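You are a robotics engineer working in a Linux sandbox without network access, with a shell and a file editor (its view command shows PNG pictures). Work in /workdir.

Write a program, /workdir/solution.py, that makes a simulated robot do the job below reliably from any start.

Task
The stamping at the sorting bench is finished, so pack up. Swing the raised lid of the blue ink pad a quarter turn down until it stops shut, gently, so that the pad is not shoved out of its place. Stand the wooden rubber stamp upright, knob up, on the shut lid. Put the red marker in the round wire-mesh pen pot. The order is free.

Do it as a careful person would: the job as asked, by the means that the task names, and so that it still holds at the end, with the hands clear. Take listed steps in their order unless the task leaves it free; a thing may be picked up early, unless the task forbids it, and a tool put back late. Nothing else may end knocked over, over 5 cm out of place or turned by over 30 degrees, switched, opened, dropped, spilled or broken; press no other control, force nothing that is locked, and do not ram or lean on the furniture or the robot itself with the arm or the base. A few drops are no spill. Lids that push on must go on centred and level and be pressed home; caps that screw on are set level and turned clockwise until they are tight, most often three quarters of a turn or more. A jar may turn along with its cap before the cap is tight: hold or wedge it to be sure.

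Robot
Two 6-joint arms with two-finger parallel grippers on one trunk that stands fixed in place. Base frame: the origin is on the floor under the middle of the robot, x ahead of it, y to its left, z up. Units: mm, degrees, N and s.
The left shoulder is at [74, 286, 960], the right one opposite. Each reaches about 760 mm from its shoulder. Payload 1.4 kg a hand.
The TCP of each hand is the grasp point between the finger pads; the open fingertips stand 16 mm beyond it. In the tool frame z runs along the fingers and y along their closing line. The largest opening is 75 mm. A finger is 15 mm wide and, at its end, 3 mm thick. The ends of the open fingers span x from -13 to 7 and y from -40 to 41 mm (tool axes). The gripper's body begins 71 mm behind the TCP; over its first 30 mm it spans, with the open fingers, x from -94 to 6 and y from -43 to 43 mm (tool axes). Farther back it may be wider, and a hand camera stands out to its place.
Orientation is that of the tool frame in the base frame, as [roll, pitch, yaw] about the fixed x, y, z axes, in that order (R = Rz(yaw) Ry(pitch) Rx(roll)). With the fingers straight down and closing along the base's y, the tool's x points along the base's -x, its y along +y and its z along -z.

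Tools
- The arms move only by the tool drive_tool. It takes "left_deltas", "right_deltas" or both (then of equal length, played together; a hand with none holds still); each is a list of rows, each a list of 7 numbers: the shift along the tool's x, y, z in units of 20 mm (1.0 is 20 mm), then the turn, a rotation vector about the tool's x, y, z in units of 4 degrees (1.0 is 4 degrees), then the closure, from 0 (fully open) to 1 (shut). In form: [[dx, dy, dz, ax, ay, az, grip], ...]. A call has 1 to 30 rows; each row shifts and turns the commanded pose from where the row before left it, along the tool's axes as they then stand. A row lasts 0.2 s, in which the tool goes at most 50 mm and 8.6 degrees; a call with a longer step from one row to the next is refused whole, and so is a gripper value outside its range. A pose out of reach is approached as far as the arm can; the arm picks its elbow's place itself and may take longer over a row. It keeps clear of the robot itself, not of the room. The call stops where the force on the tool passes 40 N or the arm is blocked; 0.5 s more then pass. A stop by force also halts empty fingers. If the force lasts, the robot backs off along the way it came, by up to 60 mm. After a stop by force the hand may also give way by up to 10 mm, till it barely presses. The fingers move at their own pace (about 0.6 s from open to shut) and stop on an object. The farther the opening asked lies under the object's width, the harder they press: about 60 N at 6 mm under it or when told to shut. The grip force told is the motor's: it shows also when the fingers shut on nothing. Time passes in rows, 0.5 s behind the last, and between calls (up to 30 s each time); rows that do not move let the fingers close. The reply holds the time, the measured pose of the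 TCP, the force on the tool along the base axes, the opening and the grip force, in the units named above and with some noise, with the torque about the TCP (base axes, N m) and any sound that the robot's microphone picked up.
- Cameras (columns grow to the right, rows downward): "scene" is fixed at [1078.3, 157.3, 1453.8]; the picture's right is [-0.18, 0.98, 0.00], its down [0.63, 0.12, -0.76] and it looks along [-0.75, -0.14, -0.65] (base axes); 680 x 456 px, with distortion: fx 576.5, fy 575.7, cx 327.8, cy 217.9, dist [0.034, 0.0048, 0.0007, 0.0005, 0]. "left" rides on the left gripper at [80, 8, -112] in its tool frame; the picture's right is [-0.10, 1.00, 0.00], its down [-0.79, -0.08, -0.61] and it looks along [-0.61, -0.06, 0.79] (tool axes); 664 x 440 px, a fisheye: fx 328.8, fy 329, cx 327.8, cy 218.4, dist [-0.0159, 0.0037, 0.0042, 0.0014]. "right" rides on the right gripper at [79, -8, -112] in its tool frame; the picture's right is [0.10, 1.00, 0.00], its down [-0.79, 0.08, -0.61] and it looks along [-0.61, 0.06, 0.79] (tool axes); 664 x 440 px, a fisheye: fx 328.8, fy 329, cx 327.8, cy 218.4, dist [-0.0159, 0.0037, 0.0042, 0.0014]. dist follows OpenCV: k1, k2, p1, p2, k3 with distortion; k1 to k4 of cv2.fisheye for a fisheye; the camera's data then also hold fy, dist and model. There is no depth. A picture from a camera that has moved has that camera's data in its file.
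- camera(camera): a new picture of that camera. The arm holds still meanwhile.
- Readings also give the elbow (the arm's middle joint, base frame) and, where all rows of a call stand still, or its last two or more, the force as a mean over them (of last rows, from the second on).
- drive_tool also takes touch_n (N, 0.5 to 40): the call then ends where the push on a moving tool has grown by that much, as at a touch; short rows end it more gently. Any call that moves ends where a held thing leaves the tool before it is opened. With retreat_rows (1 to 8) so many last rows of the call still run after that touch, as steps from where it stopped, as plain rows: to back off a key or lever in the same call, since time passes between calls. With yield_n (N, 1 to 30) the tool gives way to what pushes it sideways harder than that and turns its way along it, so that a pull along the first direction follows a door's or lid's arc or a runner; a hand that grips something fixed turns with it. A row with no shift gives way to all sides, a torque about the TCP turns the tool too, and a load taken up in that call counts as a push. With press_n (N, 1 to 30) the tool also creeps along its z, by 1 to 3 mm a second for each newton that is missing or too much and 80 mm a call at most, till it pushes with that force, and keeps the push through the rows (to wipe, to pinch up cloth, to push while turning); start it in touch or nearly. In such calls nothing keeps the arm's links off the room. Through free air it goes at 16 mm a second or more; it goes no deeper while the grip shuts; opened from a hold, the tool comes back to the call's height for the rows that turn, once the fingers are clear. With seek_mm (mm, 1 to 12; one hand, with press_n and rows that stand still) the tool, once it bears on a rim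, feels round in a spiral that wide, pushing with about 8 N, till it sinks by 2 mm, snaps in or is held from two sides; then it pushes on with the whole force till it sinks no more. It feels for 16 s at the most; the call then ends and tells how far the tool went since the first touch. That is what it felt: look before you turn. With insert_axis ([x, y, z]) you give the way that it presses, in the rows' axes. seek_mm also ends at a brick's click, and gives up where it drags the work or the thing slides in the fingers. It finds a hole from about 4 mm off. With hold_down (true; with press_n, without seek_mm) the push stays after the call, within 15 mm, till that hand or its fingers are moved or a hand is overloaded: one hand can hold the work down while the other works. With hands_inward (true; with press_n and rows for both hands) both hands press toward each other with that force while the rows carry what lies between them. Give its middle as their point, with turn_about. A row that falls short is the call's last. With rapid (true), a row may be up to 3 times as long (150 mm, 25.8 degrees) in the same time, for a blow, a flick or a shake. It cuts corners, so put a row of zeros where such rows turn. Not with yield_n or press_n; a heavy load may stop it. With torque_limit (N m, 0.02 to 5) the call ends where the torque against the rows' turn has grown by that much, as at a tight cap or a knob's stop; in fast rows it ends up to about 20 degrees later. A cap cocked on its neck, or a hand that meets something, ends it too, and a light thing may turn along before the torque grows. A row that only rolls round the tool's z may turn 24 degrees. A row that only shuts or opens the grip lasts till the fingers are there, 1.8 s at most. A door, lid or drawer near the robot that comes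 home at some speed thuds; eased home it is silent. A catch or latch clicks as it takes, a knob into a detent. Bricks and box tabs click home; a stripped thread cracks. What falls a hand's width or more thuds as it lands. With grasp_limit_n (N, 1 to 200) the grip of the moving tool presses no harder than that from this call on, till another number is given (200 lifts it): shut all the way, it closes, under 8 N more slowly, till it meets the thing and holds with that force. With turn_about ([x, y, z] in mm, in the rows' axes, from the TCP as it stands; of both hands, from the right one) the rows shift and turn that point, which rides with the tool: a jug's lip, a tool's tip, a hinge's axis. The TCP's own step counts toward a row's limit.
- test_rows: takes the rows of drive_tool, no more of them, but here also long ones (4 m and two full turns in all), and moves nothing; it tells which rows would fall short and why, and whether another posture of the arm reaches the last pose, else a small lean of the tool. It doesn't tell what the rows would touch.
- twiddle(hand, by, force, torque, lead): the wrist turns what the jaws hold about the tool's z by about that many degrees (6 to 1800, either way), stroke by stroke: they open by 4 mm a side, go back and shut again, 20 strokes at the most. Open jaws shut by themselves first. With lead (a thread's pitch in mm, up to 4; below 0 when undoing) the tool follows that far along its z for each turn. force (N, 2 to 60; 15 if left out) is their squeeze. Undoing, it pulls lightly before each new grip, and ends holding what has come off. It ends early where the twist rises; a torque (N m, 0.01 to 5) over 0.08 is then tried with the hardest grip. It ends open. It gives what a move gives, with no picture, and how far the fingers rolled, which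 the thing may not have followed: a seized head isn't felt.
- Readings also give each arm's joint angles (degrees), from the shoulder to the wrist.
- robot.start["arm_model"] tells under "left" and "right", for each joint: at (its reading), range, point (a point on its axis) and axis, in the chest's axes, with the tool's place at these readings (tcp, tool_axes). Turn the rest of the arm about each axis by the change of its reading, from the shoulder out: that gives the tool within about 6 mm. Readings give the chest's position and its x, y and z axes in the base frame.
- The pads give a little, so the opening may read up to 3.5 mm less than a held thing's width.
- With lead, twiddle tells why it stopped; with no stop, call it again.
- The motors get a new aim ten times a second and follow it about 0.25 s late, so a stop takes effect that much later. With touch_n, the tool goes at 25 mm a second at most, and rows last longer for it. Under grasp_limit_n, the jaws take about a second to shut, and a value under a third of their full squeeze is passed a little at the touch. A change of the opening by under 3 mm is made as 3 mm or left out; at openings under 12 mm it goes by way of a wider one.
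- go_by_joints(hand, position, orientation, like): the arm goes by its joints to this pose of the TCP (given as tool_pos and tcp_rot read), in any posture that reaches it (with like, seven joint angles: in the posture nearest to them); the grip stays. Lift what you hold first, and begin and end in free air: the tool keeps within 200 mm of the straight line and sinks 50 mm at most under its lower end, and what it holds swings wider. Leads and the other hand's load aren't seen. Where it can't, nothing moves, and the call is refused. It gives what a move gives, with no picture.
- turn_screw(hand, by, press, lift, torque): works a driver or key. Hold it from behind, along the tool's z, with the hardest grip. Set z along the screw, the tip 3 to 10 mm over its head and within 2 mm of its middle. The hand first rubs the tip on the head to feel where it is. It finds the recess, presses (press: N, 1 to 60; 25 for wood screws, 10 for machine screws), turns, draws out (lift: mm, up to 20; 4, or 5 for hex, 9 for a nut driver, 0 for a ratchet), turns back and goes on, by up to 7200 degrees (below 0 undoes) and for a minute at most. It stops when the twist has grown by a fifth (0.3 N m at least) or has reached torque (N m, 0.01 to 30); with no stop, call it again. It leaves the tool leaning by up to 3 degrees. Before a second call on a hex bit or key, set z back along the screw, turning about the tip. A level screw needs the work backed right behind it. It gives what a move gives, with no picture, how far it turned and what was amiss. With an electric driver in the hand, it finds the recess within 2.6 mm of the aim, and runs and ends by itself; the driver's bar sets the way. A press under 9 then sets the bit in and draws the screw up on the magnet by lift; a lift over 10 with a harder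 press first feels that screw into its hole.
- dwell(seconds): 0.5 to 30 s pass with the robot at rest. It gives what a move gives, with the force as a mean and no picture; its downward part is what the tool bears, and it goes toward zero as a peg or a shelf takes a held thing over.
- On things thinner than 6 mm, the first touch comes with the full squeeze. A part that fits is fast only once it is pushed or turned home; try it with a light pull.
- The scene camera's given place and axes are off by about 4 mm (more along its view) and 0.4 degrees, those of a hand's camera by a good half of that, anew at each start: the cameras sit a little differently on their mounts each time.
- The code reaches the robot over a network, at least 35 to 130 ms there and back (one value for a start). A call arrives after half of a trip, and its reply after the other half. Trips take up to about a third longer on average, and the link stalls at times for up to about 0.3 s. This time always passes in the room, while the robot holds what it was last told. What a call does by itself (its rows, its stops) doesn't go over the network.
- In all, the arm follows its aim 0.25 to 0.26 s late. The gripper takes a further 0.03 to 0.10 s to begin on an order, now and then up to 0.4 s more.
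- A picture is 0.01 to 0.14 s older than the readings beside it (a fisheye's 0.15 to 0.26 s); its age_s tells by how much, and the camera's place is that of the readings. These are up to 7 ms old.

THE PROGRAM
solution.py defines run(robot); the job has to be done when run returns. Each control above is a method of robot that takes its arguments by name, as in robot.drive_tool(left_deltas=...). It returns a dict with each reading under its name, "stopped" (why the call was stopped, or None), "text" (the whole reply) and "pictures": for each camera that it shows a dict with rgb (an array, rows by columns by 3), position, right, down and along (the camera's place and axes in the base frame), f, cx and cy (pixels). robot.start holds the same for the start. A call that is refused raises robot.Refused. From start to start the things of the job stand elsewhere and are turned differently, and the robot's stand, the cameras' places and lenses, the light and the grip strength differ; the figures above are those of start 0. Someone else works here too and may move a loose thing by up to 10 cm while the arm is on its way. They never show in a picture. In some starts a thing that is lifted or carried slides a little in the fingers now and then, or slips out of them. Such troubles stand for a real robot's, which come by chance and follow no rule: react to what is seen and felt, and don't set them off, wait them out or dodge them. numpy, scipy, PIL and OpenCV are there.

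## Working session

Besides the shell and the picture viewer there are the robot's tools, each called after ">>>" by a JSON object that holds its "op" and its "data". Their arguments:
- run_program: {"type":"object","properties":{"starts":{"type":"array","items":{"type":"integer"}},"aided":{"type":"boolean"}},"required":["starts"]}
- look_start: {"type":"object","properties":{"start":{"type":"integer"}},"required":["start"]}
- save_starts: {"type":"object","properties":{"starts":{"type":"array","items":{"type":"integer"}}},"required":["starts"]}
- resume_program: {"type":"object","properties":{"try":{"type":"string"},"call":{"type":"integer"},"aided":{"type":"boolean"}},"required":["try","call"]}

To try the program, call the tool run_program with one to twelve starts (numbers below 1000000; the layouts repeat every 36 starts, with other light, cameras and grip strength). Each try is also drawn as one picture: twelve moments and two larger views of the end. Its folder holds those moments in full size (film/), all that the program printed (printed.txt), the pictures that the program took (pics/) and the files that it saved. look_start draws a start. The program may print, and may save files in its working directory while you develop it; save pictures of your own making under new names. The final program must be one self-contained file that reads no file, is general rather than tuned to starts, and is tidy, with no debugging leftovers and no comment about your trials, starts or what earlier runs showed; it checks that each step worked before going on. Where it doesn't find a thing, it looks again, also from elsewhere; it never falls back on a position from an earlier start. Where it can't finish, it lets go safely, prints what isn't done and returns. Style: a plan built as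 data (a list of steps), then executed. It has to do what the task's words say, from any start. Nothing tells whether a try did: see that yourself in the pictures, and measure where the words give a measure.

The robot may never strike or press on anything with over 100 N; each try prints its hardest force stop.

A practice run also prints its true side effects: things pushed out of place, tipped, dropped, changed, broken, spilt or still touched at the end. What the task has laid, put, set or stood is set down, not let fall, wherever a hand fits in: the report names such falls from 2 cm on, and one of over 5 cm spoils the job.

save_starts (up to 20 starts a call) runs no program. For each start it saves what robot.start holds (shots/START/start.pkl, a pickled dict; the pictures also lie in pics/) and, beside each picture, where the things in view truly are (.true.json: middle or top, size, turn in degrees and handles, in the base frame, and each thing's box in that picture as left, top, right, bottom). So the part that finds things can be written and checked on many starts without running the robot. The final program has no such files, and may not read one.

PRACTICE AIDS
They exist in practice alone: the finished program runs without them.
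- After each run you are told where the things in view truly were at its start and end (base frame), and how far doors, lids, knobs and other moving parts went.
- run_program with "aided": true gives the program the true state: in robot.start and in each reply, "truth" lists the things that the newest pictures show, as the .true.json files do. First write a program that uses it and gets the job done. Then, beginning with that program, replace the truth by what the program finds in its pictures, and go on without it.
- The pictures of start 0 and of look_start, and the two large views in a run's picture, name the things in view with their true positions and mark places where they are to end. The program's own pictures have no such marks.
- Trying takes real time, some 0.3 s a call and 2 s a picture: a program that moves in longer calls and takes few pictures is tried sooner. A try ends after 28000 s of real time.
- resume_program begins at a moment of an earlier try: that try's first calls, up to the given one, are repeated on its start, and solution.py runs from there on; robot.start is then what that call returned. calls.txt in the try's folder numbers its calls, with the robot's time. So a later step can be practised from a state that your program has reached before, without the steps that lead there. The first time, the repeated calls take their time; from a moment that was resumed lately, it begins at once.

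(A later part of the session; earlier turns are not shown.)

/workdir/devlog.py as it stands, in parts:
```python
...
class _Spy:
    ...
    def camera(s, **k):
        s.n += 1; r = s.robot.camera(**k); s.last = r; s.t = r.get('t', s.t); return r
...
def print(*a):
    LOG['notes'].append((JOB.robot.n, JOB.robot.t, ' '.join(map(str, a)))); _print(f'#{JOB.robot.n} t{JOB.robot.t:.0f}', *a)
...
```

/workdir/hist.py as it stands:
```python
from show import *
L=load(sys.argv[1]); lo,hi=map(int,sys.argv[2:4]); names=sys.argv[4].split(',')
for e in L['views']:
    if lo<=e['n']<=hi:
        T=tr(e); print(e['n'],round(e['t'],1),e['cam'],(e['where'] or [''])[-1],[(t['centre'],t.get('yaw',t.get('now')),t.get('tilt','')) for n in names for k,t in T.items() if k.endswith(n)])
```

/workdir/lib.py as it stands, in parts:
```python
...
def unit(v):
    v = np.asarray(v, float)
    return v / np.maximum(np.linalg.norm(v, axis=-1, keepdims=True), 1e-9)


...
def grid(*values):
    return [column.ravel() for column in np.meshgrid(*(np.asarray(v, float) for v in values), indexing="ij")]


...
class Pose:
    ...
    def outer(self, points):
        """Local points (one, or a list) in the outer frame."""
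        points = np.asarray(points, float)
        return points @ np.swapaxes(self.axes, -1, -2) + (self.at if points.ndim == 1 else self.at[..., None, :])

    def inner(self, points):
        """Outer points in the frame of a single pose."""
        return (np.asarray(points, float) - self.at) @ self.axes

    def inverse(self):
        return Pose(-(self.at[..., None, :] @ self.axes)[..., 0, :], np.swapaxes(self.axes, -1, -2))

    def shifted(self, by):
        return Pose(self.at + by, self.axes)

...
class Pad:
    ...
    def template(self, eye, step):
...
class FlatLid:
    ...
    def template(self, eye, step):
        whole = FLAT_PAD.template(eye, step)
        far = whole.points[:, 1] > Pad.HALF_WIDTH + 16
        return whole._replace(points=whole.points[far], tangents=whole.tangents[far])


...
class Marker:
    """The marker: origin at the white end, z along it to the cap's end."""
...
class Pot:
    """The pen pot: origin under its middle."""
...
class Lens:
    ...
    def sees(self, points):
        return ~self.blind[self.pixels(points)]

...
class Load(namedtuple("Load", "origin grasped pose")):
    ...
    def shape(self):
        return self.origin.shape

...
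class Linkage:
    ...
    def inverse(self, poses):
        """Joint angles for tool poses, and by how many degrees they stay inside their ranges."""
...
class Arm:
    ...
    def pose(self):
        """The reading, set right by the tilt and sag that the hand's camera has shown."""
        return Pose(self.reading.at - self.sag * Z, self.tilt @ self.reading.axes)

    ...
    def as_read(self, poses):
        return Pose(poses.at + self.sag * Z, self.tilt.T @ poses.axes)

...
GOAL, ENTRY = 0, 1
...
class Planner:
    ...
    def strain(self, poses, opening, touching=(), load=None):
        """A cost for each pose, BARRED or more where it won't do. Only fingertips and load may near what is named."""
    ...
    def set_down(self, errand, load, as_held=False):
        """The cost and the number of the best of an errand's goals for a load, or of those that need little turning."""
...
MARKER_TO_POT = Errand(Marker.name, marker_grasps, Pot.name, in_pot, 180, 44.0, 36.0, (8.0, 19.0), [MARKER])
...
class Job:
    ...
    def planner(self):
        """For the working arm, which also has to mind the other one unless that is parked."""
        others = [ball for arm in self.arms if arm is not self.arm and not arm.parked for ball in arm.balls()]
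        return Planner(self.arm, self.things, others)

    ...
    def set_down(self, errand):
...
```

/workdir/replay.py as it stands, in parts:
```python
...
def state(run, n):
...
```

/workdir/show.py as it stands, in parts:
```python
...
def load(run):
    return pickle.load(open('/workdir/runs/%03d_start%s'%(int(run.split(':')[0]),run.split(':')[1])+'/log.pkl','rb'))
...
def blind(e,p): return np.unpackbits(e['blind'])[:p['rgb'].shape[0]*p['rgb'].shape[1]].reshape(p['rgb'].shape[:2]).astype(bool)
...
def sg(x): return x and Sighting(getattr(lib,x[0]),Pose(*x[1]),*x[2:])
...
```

```bash
cd /workdir && export OMP_NUM_THREADS=1 && python hist.py 50:50 0 25 pad,lid | cut -c1-200; python show.py 50:50 moves 0 22 | cut -c1-200; python hist.py 50:61 0 27 pad,lid | cut -c1-200; python show.py 50:61 moves 0 24 | cut -c1-200
```

```text
3 8.0 scene locate [([538.0, -245.0, 726.0], 179.0, 0), ([537.0, -284.0, 764.0], 85.0, '')]
5 21.8 scene glance [([538.0, -245.0, 726.0], 179.0, 0), ([537.0, -284.0, 764.0], 85.0, '')]
6 21.8 right look [([538.0, -245.0, 726.0], 179.0, 0), ([537.0, -284.0, 764.0], 85.0, '')]
8 30.0 scene glance [([538.0, -245.0, 726.0], 179.0, 0), ([537.0, -284.0, 764.0], 85.0, '')]
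9 30.0 right confirm [([538.0, -245.0, 726.0], 179.0, 0), ([537.0, -284.0, 764.0], 85.0, '')]
12 37.4 scene glance [([538.0, -245.0, 726.0], 179.0, 0), ([537.0, -284.0, 764.0], 85.0, '')]
13 37.4 right confirm [([538.0, -245.0, 726.0], 179.0, 0), ([537.0, -284.0, 764.0], 85.0, '')]
17 44.6 scene glance [([490.0, -191.0, 726.0], -170.0, 0), ([503.0, -263.0, 723.0], 180.0, '')]
18 44.6 right confirm [([490.0, -191.0, 726.0], -170.0, 0), ([503.0, -263.0, 723.0], 180.0, '')]
21 55.4 scene locate [([490.0, -191.0, 726.0], -170.0, 0), ([503.0, -263.0, 723.0], 180.0, '')]
23 79.8 right check_lid [([490.0, -191.0, 726.0], -170.0, 0), ([503.0, -263.0, 723.0], 180.0, '')]
24 79.8 scene glance [([490.0, -191.0, 726.0], -170.0, 0), ([503.0, -263.0, 723.0], 180.0, '')]
1 4.5 l 18 do/retire/travel [229.6, 503.8, 1018.8] lag [-3.8, -3.0, -1.2] 0.7 F [-2, -4, -3] w 75.0  
2 8.0 r 14 do/retire/travel [233.0, -505.0, 1018.9] lag [-0.3, 1.9, -1.1] 0.7 F [2, -2, 1] w 75.0  
4 21.8 r 14 shut_lid/face/travel [502.6, -311.9, 885.4] lag [-2.5, -2.2, 1.8] 0.9 F [-8, 0, -1] w 75.0  
7 30.0 r 7 shut_lid/face/travel [520.2, -295.6, 852.8] lag [0.4, -1.3, 4.1] 0.9 F [0, -2, 0] w 75.0  
10 36.2 r 4 shut_lid/travel/grip [520.6, -295.4, 852.4] lag [0.8, -1.1, 3.7] 0.7 F [-4, 0, 0] w 0.0  
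11 37.4 r 2 do/shut_lid/travel [538.7, -313.8, 847.9] lag [0.7, 1.3, 3.3] 0.3 F [-10, 2, -1] w 0.0  
14 43.1 r 5 do/shut_lid/settle [544.9, -316.6, 797.4] lag [1.9, 2.1, 7.5] 1.0 F [-7, 1, 1] w 0.0  
15 43.9 r 1 do/shut_lid/settle [542.4, -317.5, 789.7] lag [0.5, 2.0, 3.8] 0.4 F [-10, 2, 0] w 0.0  
16 44.6 r 1 do/shut_lid/settle [542.9, -317.4, 790.7] lag [-0.5, 1.9, 1.0] 0.2 F [-9, 0, 1] w 0.0  
19 51.5 r 8 attempt/do/withdraw [541.5, -318.1, 852.1] lag [-1.9, 1.3, -9.6] 1.2 F [-4, 2, -4] w 0.0  
20 55.4 r 16 do/retire/travel [234.8, -506.6, 1017.6] lag [1.5, 0.3, -2.5] 0.7 F [2, 1, -2] w 0.0  
22 79.8 r 18 check_lid/overlook/travel [486.0, -207.0, 852.9] lag [1.0, -2.9, 2.8] 0.9 F [-11, -3, -1] w 74.6  
2 4.1 scene locate [([530.0, -181.0, 726.0], -145.0, 0), ([552.0, -213.0, 764.0], 85.0, '')]
4 21.6 left search [([530.0, -181.0, 726.0], -145.0, 0), ([552.0, -213.0, 764.0], 85.0, '')]
7 36.0 scene glance [([530.0, -181.0, 726.0], -145.0, 0), ([552.0, -213.0, 764.0], 85.0, '')]
8 36.0 right look [([530.0, -181.0, 726.0], -145.0, 0), ([552.0, -213.0, 764.0], 85.0, '')]
10 44.3 scene glance [([530.0, -181.0, 726.0], -145.0, 0), ([552.0, -213.0, 764.0], 85.0, '')]
11 44.3 right confirm [([530.0, -181.0, 726.0], -145.0, 0), ([552.0, -213.0, 764.0], 85.0, '')]
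14 51.9 scene glance [([530.0, -181.0, 726.0], -145.0, 0), ([552.0, -213.0, 764.0], 85.0, '')]
15 51.9 right confirm [([530.0, -181.0, 726.0], -145.0, 0), ([552.0, -213.0, 764.0], 85.0, '')]
21 61.0 scene glance [([458.0, -153.0, 726.0], -133.0, 0), ([511.0, -203.0, 723.0], 180.0, '')]
22 61.0 right confirm [([458.0, -153.0, 726.0], -133.0, 0), ([511.0, -203.0, 723.0], 180.0, '')]
25 72.6 scene locate [([458.0, -153.0, 726.0], -133.0, 0), ([511.0, -203.0, 723.0], 180.0, '')]
27 98.6 right check_lid [([458.0, -153.0, 726.0], -133.0, 0), ([511.0, -203.0, 723.0], 180.0, '')]
1 4.1 l 17 do/retire/travel [231.8, 503.6, 1018.5] lag [-1.9, -3.2, -1.5] 0.5 F [-2, -3, -2] w 74.9  
3 21.6 l 26 do/overlook/travel [412.7, -60.9, 913.4] lag [1.5, 2.8, 3.4] 0.7 F [-10, 9, -3] w 74.9  
5 31.9 l 25 do/retire/travel [233.5, 505.8, 1019.4] lag [-0.2, -1.0, -0.6] 0.2 F [0, -1, -2] w 74.9  
6 36.0 r 16 shut_lid/face/travel [521.5, -204.2, 885.8] lag [-1.2, -0.3, 2.9] 0.5 F [-8, -1, -2] w 74.9  
9 44.3 r 2 shut_lid/face/travel [530.5, -191.0, 871.6] lag [0.5, 0.3, 7.1] 0.8 F [-7, -2, 1] w 74.9  
12 50.4 r 4 shut_lid/travel/grip [529.6, -191.6, 868.1] lag [-0.4, -0.3, 3.6] 0.6 F [-2, -1, 0] w 0.0  
13 51.9 r 3 do/shut_lid/travel [571.8, -230.7, 846.6] lag [0.7, 0.0, 5.7] 0.9 F [-13, 0, -1] w 0.0  
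16 57.8 r 5 do/shut_lid/settle [571.0, -235.0, 792.9] lag [2.7, 1.7, 8.4] 0.9 F [-5, 0, 2] w 0.0  
17 58.6 r 1 do/shut_lid/settle [568.2, -237.2, 787.5] lag [1.5, 1.1, 5.4] 0.5 F [2, 1, 1] w 0.0  
18 59.4 r 1 do/shut_lid/settle [568.5, -236.8, 787.4] lag [0.5, 0.9, 2.3] 0.3 F [-2, 1, 0] w 0.0  
19 60.2 r 1 do/shut_lid/settle [569.0, -236.5, 786.4] lag [0.1, 1.0, -1.9] 0.2 F [6, 0, -1] w 0.0  
20 61.0 r 1 do/shut_lid/settle [568.5, -236.6, 788.0] lag [-0.9, 1.0, -4.4] 0.4 F [10, 0, -2] w 0.0  
23 68.2 r 8 attempt/do/withdraw [566.6, -237.2, 853.6] lag [-2.8, 0.6, -10.8] 1.0 F [-1, 1, -2] w 0.0  
24 72.6 r 18 do/retire/travel [233.6, -506.2, 1013.8] lag [0.1, 0.7, -3.9] 0.8 F [1, 0, -3] w 0.0  
```

```bash
cd /workdir && export OMP_NUM_THREADS=1 && python show.py 50:61 views "[191,194,197,198]" 1
```

```text
[191, 194, 197, 198]
```

View /workdir/v/s.png

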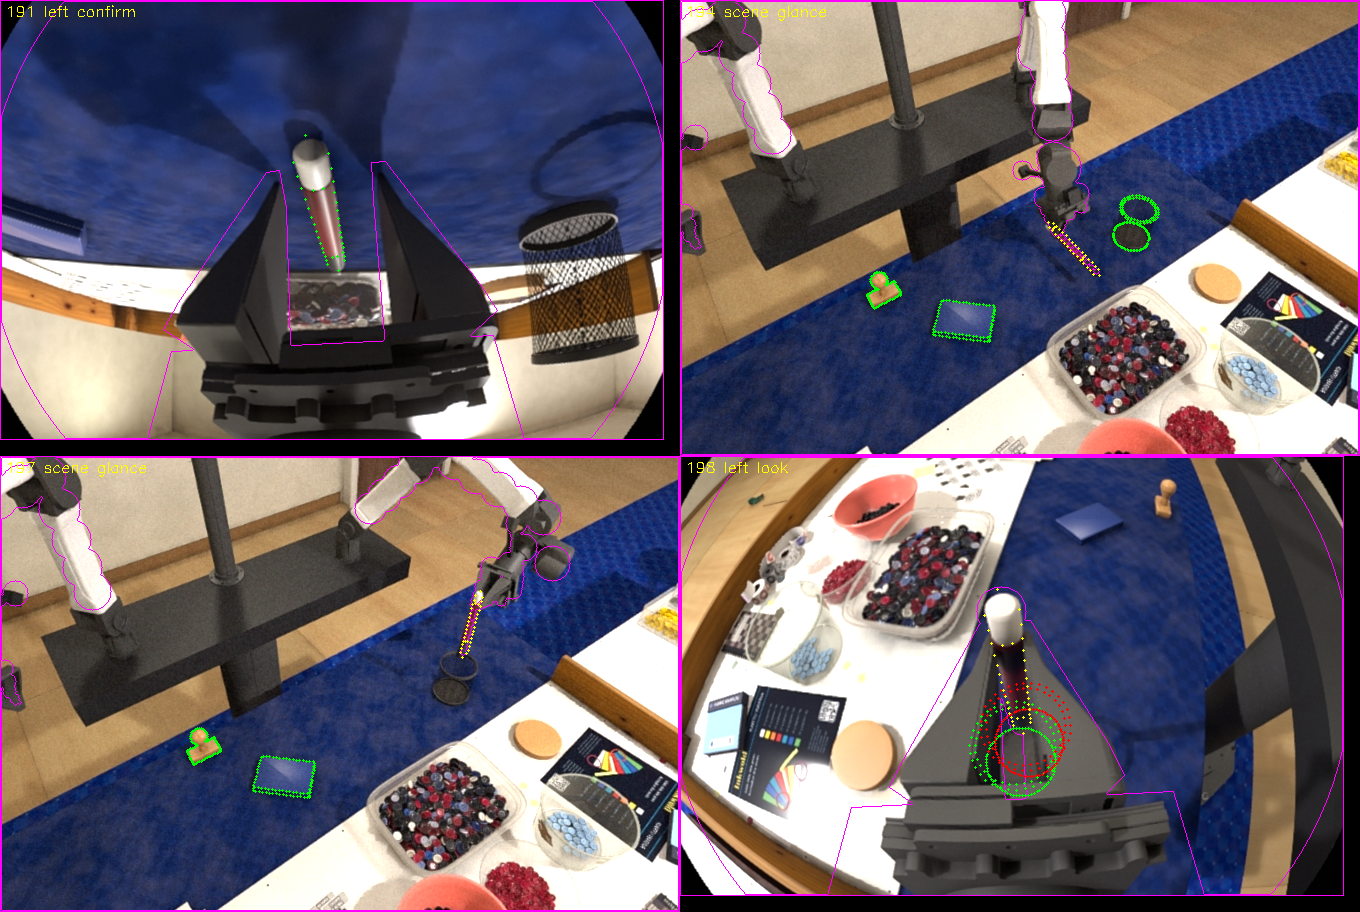

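```bash
cd /workdir && cat replay.py dev.py t_plan.py ed.py
```

```text
"""state(RUN:START, n): a Job as it stood after call n"""
from show import *
class Fake:
    def __init__(s, i): s.start = pickle.load(open(f'/workdir/shots/{i%36}/start.pkl','rb')); s.Refused = ValueError
def state(run, n):
    L = load(run); job = Job(Fake(int(run.split(':')[1])))
    e = ([e for e in L['views'] if e['n'] > n] + L['views'][-1:])[0]
    for k, s in e['things'].items(): job.things[k] = sg(s)
    for a in job.arms:
        d = e['arms'][a.side]; a.tilt, a.sag, a.reading, a.width, a.angles = d['tilt'], d['sag'], Pose(*d['reading']), d['width'], d['angles']
        if d['load']: a.load = Load(Sighting(getattr(lib, d['load'][0]), ORIGIN), Pose(*d['load'][2]), Pose(*d['load'][1]))
        ms = [m for m in L['moves'] if m['side'] == a.side and m['n'] <= n]
        if ms:
            m = ms[-1]; a.read({f'{a.side}_tcp_rot': m['rot'], f'{a.side}_tool_pos': m['pos'], f'{a.side}_joint angles': m['q'], f'{a.side}_gripper_width': m['w']}); a.aim = Pose(*m['aim']); job.last = a if m['n'] == n else getattr(job, 'last', a)
    job.arm = job.last
    return job
import pickle, json, time, sys
from lib import *
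from sheet import sheet
def truth(i):
    T={}
    for c in ['left','right','scene']:
        for t in json.load(open(f'/workdir/shots/{i}/pics/000_{c}.true.json'))['things']: T[t['name']]=t
    return T
def true_pose(T,shape):
    t=T[shape.name]; c=np.array(t['centre'],float)
    if shape.name=='red marker':
        R=turn(Z,t['yaw']+90); return Pose(np.array([*c[:2],720])+R@X*7.75,R)@shape.rest
    return Pose(np.array([*c[:2],720.]),turn(Z,t['yaw']))
def draw(v,shape,pose,r=None,size=400,gain=1.4,spots=True):
    t=shape.template(pose.inner(v.camera.at),3.5)
    u,w=v.project(pose.outer(t.points)); cx,cy=int((u.min()+u.max())/2),int((w.min()+w.max())/2)
    r=r or int(max(np.ptp(u),np.ptp(w))/2*1.25)+3; s=size/(2*r)
    M=np.array([[s,0,size/2-s*cx],[0,s,size/2-s*cy]])
    im=cv2.warpAffine(np.clip(v.picture['rgb'][:,:,::-1]*gain,0,255).astype(np.uint8),M,(size,size),flags=cv2.INTER_CUBIC)
    for a,b in zip(u,w): cv2.circle(im,(int(round(s*(a-cx)+size/2)),int(round(s*(b-cy)+size/2))),1,(0,255,0),-1)
    if spots:
        u,w=v.project(pose.outer(t.spots))
        for a,b,c in zip(u,w,t.colours): cv2.drawMarker(im,(int(s*(a-cx)+size/2),int(s*(b-cy)+size/2)),{WOOD:(0,0,255),RED:(0,255,255),WHITE:(255,0,0),GREY:(255,255,255),TIN:(255,255,0),CLOTH:(255,128,0)}[c],0,5)
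    return im
def perr(shape,p,q):
    d=p.outer(shape.key_spot)-q.outer(shape.key_spot); y=turn_vector(p.axes@q.axes.T)[2]
    per=360 if shape in (OPEN_PAD,FLAT_PAD,MARKER) else 180
    return d, (0 if shape is POT else (y+per/2)%per-per/2)
FORMS={Pad.name:(OPEN_PAD,SHUT_PAD,FLAT_PAD),Pot.name:(POT,),Marker.name:(MARKER,),Stamp.name:(STAMP,STAMP_ON_SIDE,STAMP_ON_END)}
from dev import *
import multiprocessing as mp
class FakeRobot:
    def __init__(s,i): s.start=pickle.load(open(f'shots/{i}/start.pkl','rb'))
def world(i):
    T=truth(i); return Things({s.name:Sighting(s,true_pose(T,s)) for s in [OPEN_PAD,STAMP,MARKER,POT]})
def desc(a,p):
    q,sl=a.linkage.inverse(p); return f"{q.round().astype(int).tolist()} tilt {np.degrees(np.arccos(-p.axes[2,2])):.0f}".replace(', ',',')
def one(i):
    r=FakeRobot(i); W=world(i); s=f'{i}: '; t0=time.time()
    A=[Arm(r,h) for h in ('left','right')]
    s+='push '+' '.join(f'{Planner(a,W).push()[0]:.1f}' for a in A)
    W[Pad.name]=W[Pad.name]._replace(shape=SHUT_PAD)
    for E in (MARKER_TO_POT,STAMP_TO_LID):
        P=[(*Planner(a,W).carry(E),a) for a in A]
        s+=' | '+E.name[-6:]+' '+' '.join(f'{p[0]:.1f}' for p in P)
        c,g,a=min(P,key=lambda p:p[0]); G=E.grasps(W[E.name].pose)[0][g]; h=G.inverse()@W[E.name].pose
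        c,k=Planner(a,W).set_down(E,Load(W[E.name],h,h)); goals,_,gc=E.goals(W)
        s+=f' {desc(a,G)} > {desc(a,goals[k]@h.inverse())} gc{gc[k]:.1f}'
        if E is MARKER_TO_POT: del W[E.name]; W[Pot.name]=W[Pot.name]._replace(shape=FULL_POT)
    return s+f' {time.time()-t0:.1f}s'
if __name__=='__main__':
    with mp.Pool(2) as p:
        for s in p.imap(one,eval(sys.argv[1])): print(s,flush=True)
def sub(p,*pairs):
    p='/workdir/src/'+p; s=open(p).read()
    for a,b in pairs:
        if isinstance(a,tuple): i=s.index(a[0]); a=s[i:s.index(a[1],i)]
        assert s.count(a)==1,(a,s.count(a)); s=s.replace(a,b)
    open(p,'w').write(s)
```

```bash
cd /workdir && export OMP_NUM_THREADS=1 && cat > t_tmp.py <<'E'
from replay import *
job=state('50:61',193); arm=job.arm
L=load('50:61'); e=[e for e in L['views'] if e['n']==190][0]
arm.load=arm.load._replace(origin=sg(e['things'][Marker.name]))
P=job.planner(); E=MARKER_TO_POT
c,k=P.set_down(E,arm.load); near=E.goals(job.things)[ENTRY][k]@arm.load.pose.inverse()
print(c,near.at,near.axes.round(2),arm.linkage.inverse(arm.as_read(near)))
thing=job.things[Pot.name]
x, y, z = grid(np.arange(-140, 141, 20), np.arange(-140, 141, 20), np.arange(0, 121, 20))
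opening=arm.width
poses, lens = near.shifted(np.column_stack([x, y, z])), arm.lens(opening, arm.load)
lens.blind = cv2.dilate(lens.blind.astype(np.uint8), np.ones((31, 31))) > 0
outline = thing.pose.outer(thing.shape.template(thing.pose.inner((near @ lens.camera).at), 12).points)
points = poses.inverse().outer(outline)
seen = lens.sees(points).mean(1)
sight = lens.camera.inner(points.mean(1))
cost = 8 * (1 - seen) + (np.hypot(x, y) + z) / 100 + 3 * (1 - unit(sight)[:, 2])
st=P.strain(poses,opening,(),arm.load); sl=arm.linkage.inverse(arm.as_read(poses))[1]
for i in np.argsort(cost+st)[:12]: print(x[i],y[i],z[i],'seen',seen[i].round(2),'cost',cost[i].round(1),'strain',st[i].round(1),'slack',sl[i].round(1),'rank',(cost<cost[i]).sum())
print()
for i in [i for i in np.argsort(cost+st) if seen[i]>0.6][:12]: print(x[i],y[i],z[i],'seen',seen[i].round(2),'cost',cost[i].round(1),'strain',st[i].round(1),'slack',sl[i].round(1),arm.linkage.inverse(arm.as_read(poses[i]))[0].round())
print(arm.linkage.range)
E
python t_tmp.py; python show.py 50:57 finds 110 125 | grep -v glance | cut -c1-220;  python show.py 50:57 views "[120,121,174]" 1
```

```text
114 right pick/confirm any None share None -> ('STAMP', [539, -239, 740], 1.69, 'tilt', 2.3, 'sag', -1.0) off None {'STAMP': 1.69} 
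114 right pick/confirm again STAMP share 1.0 -> ('STAMP', [539, -239, 740], 1.69, 'tilt', 2.3, 'sag', -1.0) off 5 {} 
120 right set_down/look any None share None -> ('SHUT_PAD', [577, -43, 728], 0.55, 'tilt', 5.9, 'sag', 4.4) off None {'SHUT_PAD': 0.55} 
120 right set_down/look again SHUT_PAD share 1.0 -> ('SHUT_PAD', [577, -43, 728], 0.55, 'tilt', 5.9, 'sag', 4.4) off 8 {} 
[120, 174]Traceback (most recent call last):
  File "/workdir/t_tmp.py", line 2, in <module>
    job=state('50:61',193); arm=job.arm
  File "/workdir/replay.py", line 14, in state
    m = ms[-1]; a.read({f'{a.side}_tcp_rot': m['rot'], f'{a.side}_tool_pos': m['pos'], f'{a.side}_joint angles': m['q'], f'{a.side}_gripper_width': m['w']}); a.aim = Pose(*m['aim']); job.last = a if m['n'] == n else getattr(job, 'last', a)
                ~~~~~~^^^^^^^^^^^^^^^^^^^^^^^^^^^^^^^^^^^^^^^^^^^^^^^^^^^^^^^^^^^^^^^^^^^^^^^^^^^^^^^^^^^^^^^^^^^^^^^^^^^^^^^^^^^^^^^^^^^^^^^^^^^^^^^^^^^^^^
  File "/workdir/lib.py", line 753, in read
    self.width, self.upthrust = reply[f"{self.side}_gripper_width"], reply[f"{self.side}_contact_force"][2]
                                                                     ~~~~~^^^^^^^^^^^^^^^^^^^^^^^^^^^^^^
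KeyError: 'left_contact_force'
```

View /workdir/v/s.png

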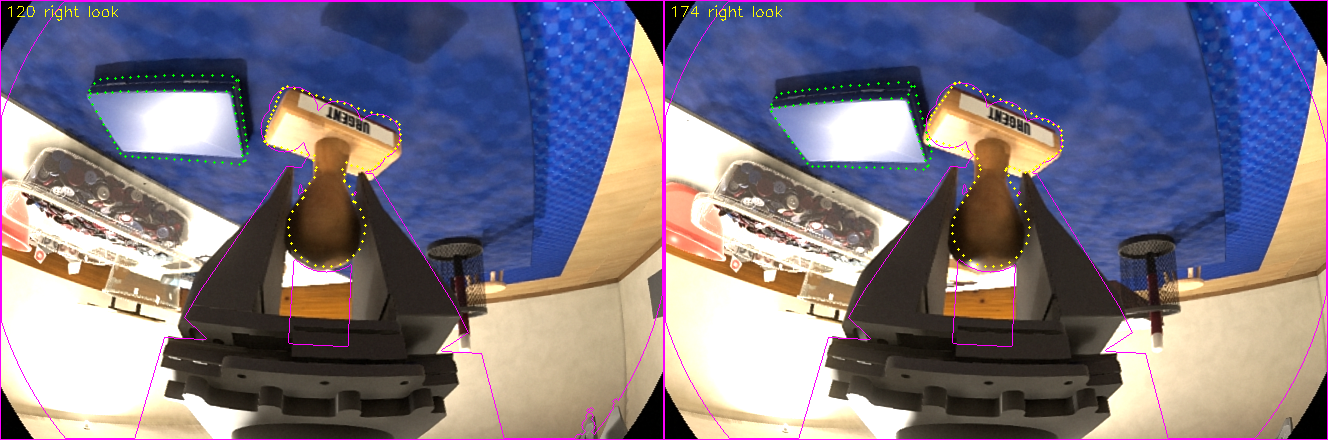

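```bash
cd /workdir && for f in exp3 exp5 exp6 exp7 exp8 exp9 exp10 exp11 exp13; do echo "#### $f"; cat $f.py | cut -c1-260; done; ls runs | tr '\n' ' ' | sed 's/_start/:/g'
```

```text
#### exp3

def _exp(robot):
    job = Job(robot); job.park(*job.arms); job.survey(); self = job
    arm = self.arms[1]
    pad = self.things[Pad.name].pose
    best = None
    def hand(pad, axes, sg, d, z, op):
        return Pose(pad.outer([0, 36 - d, z]) - axes @ [0, sg * op / 2, 16], axes)
    for side, flip in product(range(-40, 41, 10), (0, 180)):
        axes = pad.axes @ turn(X, 32) @ turn(Y, side) @ np.diag([-1., 1, -1]) @ turn(Z, flip)
        sg = 1 if flip else -1
        P = Planner(arm, {**self.things, Pad.name: self.things[Pad.name]._replace(shape=SHUT_PAD)})
        c = P.strain(Pose.stack([hand(pad, axes, sg, *k, 40) for k in [(20, 100), (20, 58), (78, 18)]]), 60, (Pad.name, BENCH)).max() + abs(side) / 30
        if best is None or c < best[0]: best = c, axes, sg, side
    c, axes, sg, side = best; print(c, side)
    H = lambda d, z, op: hand(self.things[Pad.name].pose, axes, sg, d, z, op)
    self.inspect(arm, Pad.name, H(24, 150, 44), OPEN)
    self.inspect(arm, Pad.name, H(24, 110, 44), OPEN)
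    t = self.things[Pad.name]; self.things[Pad.name] = t._replace(pose=Pose([*t.pose.at[:2], 720], t.pose.axes))
    self.travel(arm, H(26, 100, 44), 44.)
    arm.settle(H(26, 100, 44), 3)
    arm.settle(H(26, 40, 44), 3)
    def say(a):
        self.view(arm); m = LOG['moves'][-1]
        tip = self.things[Pad.name].pose.inner(arm.pose.outer([0, sg * arm.width / 2, 16]))
        print(a, 'lid', TRUE['ink pad lid']['now'], TRUE['ink pad']['centre'][:2], 'd,z', round(36 - tip[1], 1), round(tip[2], 1), m['extra'] or '')
    say('in')
    for d, z, op in [(34, 42, 30), (40, 40, 26), (46, 34, 32), (52, 29, 36)]:
        arm.line(H(d, z, op), 3, op); say((d, z))
    arm.settle(H(58, ZEND, 36), 1.5); say('s')
    for op in np.linspace(36, 75, 11)[1:]:
        arm.grip(op, 3); say(round(op))
        if TRUE['ink pad lid']['now'] < 0.5: break
    for k in range(5):
        if TRUE['ink pad lid']['now'] < 0.5: break
        arm.line(arm.pose.shifted(-2 * self.things[Pad.name].pose.axes[:, 1]), 1); say(k)
    self.view()
    arm.line(arm.pose.backed(60))
_run = _exp
#### exp5

def _exp(robot):
    job = Job(robot); _truth_things(job); self = job
    axes, arm = cheapest([(*self.planner(arm).lift(), arm) for arm in self.arms], "reach the flat lid")
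    self.take_turn(arm)
    def at(angle): return lift_path(self.things[Pad.name].pose, axes, [angle])[0]
    self.face(Pad.name, at(LIFT_START).shifted(110 * Z)); self.look(Pad.name)
    self.travel(at(LIFT_START).shifted(60 * Z)); self.confirm(Pad.name)
    arm.settle(at(LIFT_START).shifted(25 * Z), 3)
    arm.sag += arm.lower(at(LIFT_START), 12)
    arm.line(arm.pose.shifted(8 * Z), 5)
    w = 75
    for k in range(3):
        w -= 4; arm.grip(w); _tell(self, 'hand')
    inward = -self.things[Pad.name].pose.axes[:, 1]
    for k in range(4):
        aims = Pose.stack([arm.aim.shifted((i + 1) * (2.5 * Z + 0.3 * k * inward)) for i in range(4)])
        arm.drive(aims, [w - 3.1 * (i + 1) * (k < 2) for i in range(4)]); w = arm.opening; _tell(self, 'hand')
_run = _exp
#### exp6

def _path(pad, lean, angles, RAD=57):
    angles = np.asarray(angles, float)
    lids = pad @ Pose([0, Pad.HALF_WIDTH, Pad.HINGE_Z], turn(X, 180 - angles))
    axes = turn(X, lean - (180 - angles)) @ hand_axes(-90, 0)
    at = [-(Pad.HALF_LENGTH - 2), RAD, -4] - axes @ [0, 0, 16.0] * [1, 1, 0] + np.outer(tip_depth(axes), Z)
    return lids @ Pose(at, axes)
def _lid(job):
    r = job.robot.robot.camera(camera=job.arm.side); T = {t['name']: t for t in r['truth']}
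    return T['ink pad']['centre'], T['ink pad lid']['now']
def _exp(robot):
    job = Job(robot); _truth_things(job); self = job
    arm = self.arms[1]
    self.take_turn(arm)
    def at(angle): return _path(self.things[Pad.name].pose, -25, [angle])[0]
    self.face(Pad.name, at(180).shifted(110 * Z)); self.look(Pad.name)
    self.travel(at(180).shifted(60 * Z), LIFT_OPENING); self.confirm(Pad.name)
    arm.settle(at(180).shifted(25 * Z), 3)
    h = arm.lower(at(180), 12); print('height', h); arm.sag += h
    for i, o in enumerate([2.9, 2.7, 2.8, 2.6] * 6):
      try:
        arm.grip(o, 3, grasp_limit_n=200 if i % 8 < 4 else 1); arm.grip(o, 3); g = [LOG['moves'][-k]['g'] for k in (2, 1)]; w = arm.width
        if g[1] > 0.3 and g[1] < 4:
            for angle in (168, 155): arm.line(at(angle), 6)
            _print(o, w, g, LOG['moves'][-1]['g'], _lid(self))
            arm.line(at(165), 6); arm.grip(14, 2); arm.lower(at(180), 8)
        else: _print(o, w, g); arm.grip(14, 2)
      except Setback as e: _print(e); arm.grip(14, 2); arm.lower(at(180), 8)
_run = _exp
#### exp7

def _exp(robot):
    r = robot.robot
    def g(ops, **k):
        x = r.drive_tool(right_deltas=[[0, 0, 0, 0, 0, 0, 1 - o / 75] for o in ops], **k); return (x['right_gripper_width'], x['right_grasp_force'])
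    for name, ops, lim in [('direct', [0], 1), ('direct+', [0] * 8, 1), ('ramp', list(np.linspace(12, 0, 10)), 1), ('to2', [2.2] * 8, 1), ('to2.7', [2.7] * 8, 200), ('direct2', [0] * 8, 2)]:
        out = []
        for i in range(5):
            g([14, 14, 14]); a = g(ops, grasp_limit_n=lim); b = g([ops[-1]] * 5, grasp_limit_n=lim); out.append((a, b))
        _print(name, out)
_run = _exp
#### exp8

def _lid(job):
    r = job.robot.robot.camera(camera='scene' if job.arm.pose.at[2] > 900 else job.arm.side); T = {t['name']: t for t in r['truth']}
    return T['ink pad']['centre'], T['ink pad']['yaw'], T['ink pad lid']['now']
def _tip(pad, axes, r, e, w=75.):
    r, e = np.asarray(r, float), np.radians(e)
    tips = [0, 36, 8.] + np.stack([0 * r, r * np.cos(e), r * np.sin(e)], -1)
    finger = -np.sign(axes[2, 1]) * w / 2 * axes[:, 1]
    return tips_at(pad.outer(tips) - finger, axes)
def _exp(robot):
    job = Job(robot); _truth_things(job); self = job
    arm = self.arms[1]; self.take_turn(arm)
    for slope, speed, intr in ((25, 12, 4), (25, 12, 8), (25, 25, 8), (25, 6, 8)):
        pad = lambda: self.things[Pad.name].pose
        axes = pad().axes @ turn(X, -slope) @ hand_axes(0, 24)
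        self.face(Pad.name, _tip(pad(), axes, 80, -5.8).shifted(110 * Z)); self.look(Pad.name)
        self.travel(_tip(pad(), axes, 80, -5.8).shifted(60 * Z)); self.confirm(Pad.name)
        arm.settle(_tip(pad(), axes, 80, -5.8).shifted(25 * Z), 3)
        h = arm.lower(_tip(pad(), axes, 80, -5.8), 12); arm.sag += h; a = _lid(self)
        arm.line(arm.pose.shifted(4 * Z), 5)
        arm.line(_tip(pad(), axes, 72, -6.4), 3); b = _lid(self)
        e = np.array([-6.4, -5.5, 0, 5, 10, 20, 30, 45, 60, 75, 90, 100]); r = np.interp(e, [-6.4, -5.5, 55, 90], [72, 68, 69 - intr, 58])
        arm.follow(arm.aim_for(_tip(pad(), axes, r, e)), speed); c = _lid(self)
        _print(slope, speed, intr, round(h, 1), a, b, c)
        if c[2] < 170: break
        arm.line(arm.pose.shifted(50 * Z))
_run = _exp
#### exp9
def _lid(job):
    r = job.robot.robot.camera(camera='scene' if job.arm.pose.at[2] > 900 else job.arm.side); T = {t['name']: t for t in r['truth']}
    return np.array(T['ink pad']['centre']), T['ink pad']['yaw'], T['ink pad lid']['now']
def _tip(pad, axes, r, e, w=75.):
    r, e = np.asarray(r, float), np.radians(e)
    tips = [0, 36, 8.] + np.stack([0 * r, r * np.cos(e), r * np.sin(e)], -1)
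    finger = -np.sign(axes[2, 1]) * w / 2 * axes[:, 1]
    return tips_at(pad.outer(tips) - finger, axes)
def _exp(robot):
    job = Job(robot); _truth_things(job); self = job
    arm = self.arms[1]; self.take_turn(arm)
    for slope, inward, up in ((25, 2, 3),):
        pad = lambda: self.things[Pad.name].pose
        axes = pad().axes @ turn(X, -slope) @ hand_axes(0, 24)
        self.face(Pad.name, _tip(pad(), axes, 80, -5.8).shifted(110 * Z)); self.look(Pad.name)
        self.travel(_tip(pad(), axes, 80, -5.8).shifted(60 * Z)); self.confirm(Pad.name)
        arm.settle(_tip(pad(), axes, 80, -5.8).shifted(25 * Z), 3)
        h = arm.lower(_tip(pad(), axes, 80, -5.8), 12); arm.sag += h; a = _lid(self); p0 = arm.pose.at; A = pad().axes
        def tell(tag):
            b = _lid(self); _print(tag, 'hand', ((arm.pose.at - p0) @ A).round(1), 'lag', ((arm.reading.at - arm.aim.at) @ A).round(1), 'pad', ((b[0] - a[0]) @ A).round(), b[1], 'lid', b[2]); return b
        arm.line(arm.pose.shifted(4 * Z), 5); tell('up')
        for i in range(10):
            arm.line(arm.pose.shifted(A @ [0, -3, 0]), 3); b = tell('in')
            if np.linalg.norm(b[0] - a[0]) > 1.5: break
        for i in range(14):
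            arm.line(arm.pose.shifted(A @ [0, -inward, up]), 3); b = tell('lift')
        arm.line(arm.pose.shifted(50 * Z))
_run = _exp
#### exp10
_follow = Arm.follow
def _fo(self, path, speed, opening=None):
    if _where()[-1:] != ['raise_lid'] or self.side != JOB.arm.side: return _follow(self, path, speed, opening)
    parts = [path] if path.at.ndim == 1 or len(path.at) < 5 or not SPLIT else [path[:2], path[2:3], path[3:4], path[4:6], path[6:9], path[9:14], path[14:]]
    for p in parts:
        _follow(self, p, speed, opening)
        r = JOB.robot.robot.camera(camera=self.side); T = {t['name']: t for t in r['truth']}; P = JOB.things[Pad.name].pose
        _print(self.side[0], P.inner(self.pose.at).round(), 'lag', ((self.reading.at - self.aim.at) @ P.axes).round(), [(T[n]['centre'], T[n].get('now', T[n].get('yaw'))) for n in ('ink pad',) if n in T], T.get('ink pad lid', {}).get('now'))
Arm.follow = _fo
SPLIT = True
#### exp11
def _exp(robot):
    job = Job(robot); _truth_things(job); arm = job.arms[1]; job.take_turn(arm); rng = np.random.default_rng(0)
    spot = tips_at(np.array([480., -290, 720]), hand_axes(0, 30, 30))
    job.travel(spot.shifted(50 * Z), 0.); arm.lower(spot, 20); p = arm.reading
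    for i in range(16):
        arm.follow(Pose(p.at + [rng.uniform(-10, 18), rng.uniform(-12, 12), rng.uniform(-32, -15)], Rotation.from_rotvec(rng.uniform(-3, 3, 3), degrees=True).as_matrix() @ p.axes), 8)
        arm.grip(0., 5)
    arm.line(arm.pose.shifted(80 * Z))
_run = _exp
#### exp13

# drop the stamp on purpose: (loaded call number, row share)
import random as _r
DROPS = [(2, 0.5), (2, 0.9), (1, 0.9)]
_dt = _Spy.drive_tool
def _drop(s, **k):
    (key, rows), = k.items()
    if JOB.arm.load and JOB.arm.load.shape.name == Stamp.name and DROPS:
        s.loaded = getattr(s, 'loaded', 0) + 1
        if s.loaded == DROPS[0][0] and 'lower' not in _where():
            i = min(int(DROPS.pop(0)[1] * len(rows)), len(rows) - 1); s.loaded = 0
            rows = [list(r) for r in rows]
            for r in rows[i:]: r[6] = 0.45
            _dt(s, **{key: rows}); _dt(s, **{key: [[0] * 6 + [0.45]] * 2})
            r = _dt(s, **{key: [[0] * 6 + [1]] * 4})
            T = {t['name']: t for t in s.robot.camera(camera='scene')['truth']}.get('rubber stamp')
            print('dropped from', JOB.arm.reading.at.round(), T and (T['centre'], T['yaw'], T['tilt']))
            return r
    else: s.loaded = 0
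    return _dt(s, **k)
_Spy.drive_tool = _drop
del PLAN[1]
003:0 004:0 005:0 005:5 005:9 006:0 006:9 007:0 007:7 007:9 008:18 008:23 008:7 008:9 009:1 009:2 009:3 009:4 009:5 009:6 009:7 009:8 010:10 010:11 010:12 010:13 011:10 011:13 011:14 011:15 011:16 011:17 011:19 011:20 011:21 011:22 011:24 011:32 012:19 013:19 014:19 015:19 016:19 017:19 018:19 019:19 020:19 021:19 022:19 023:19 024:19 025:19 026:19 027:19 028:19 029:19 030:19 031:19 032:19 033:19 034:0 034:16 034:7 034:9 035:16 036:15 036:16 036:3 036:9 037:14 037:15 037:19 037:20 037:24 037:32 038:25 038:26 039:0 039:1 039:2 039:27 039:28 039:29 039:3 039:30 039:31 039:33 039:34 039:35 040:4 040:5 040:6 040:7 041:10 041:4 041:5 041:7 041:8 041:9 042:0 042:12 042:16 042:19 042:5 042:9 043:0 043:12 043:16 043:19 043:5 043:9 044:40 044:41 044:42 044:43 044:44 044:45 044:46 044:47 044:48 044:49 044:52 044:53 045:0 045:3 046:0 046:3 047:0 047:3 048:1 048:13 048:20 048:26 048:30 048:34 048:6 048:7 049:13 049:17 049:20 049:22 049:3 049:4 049:7 049:9 050:50 050:51 050:54 050:55 050:56 050:57 050:58 050:59 050:60 050:61 050:62 050:85 
```

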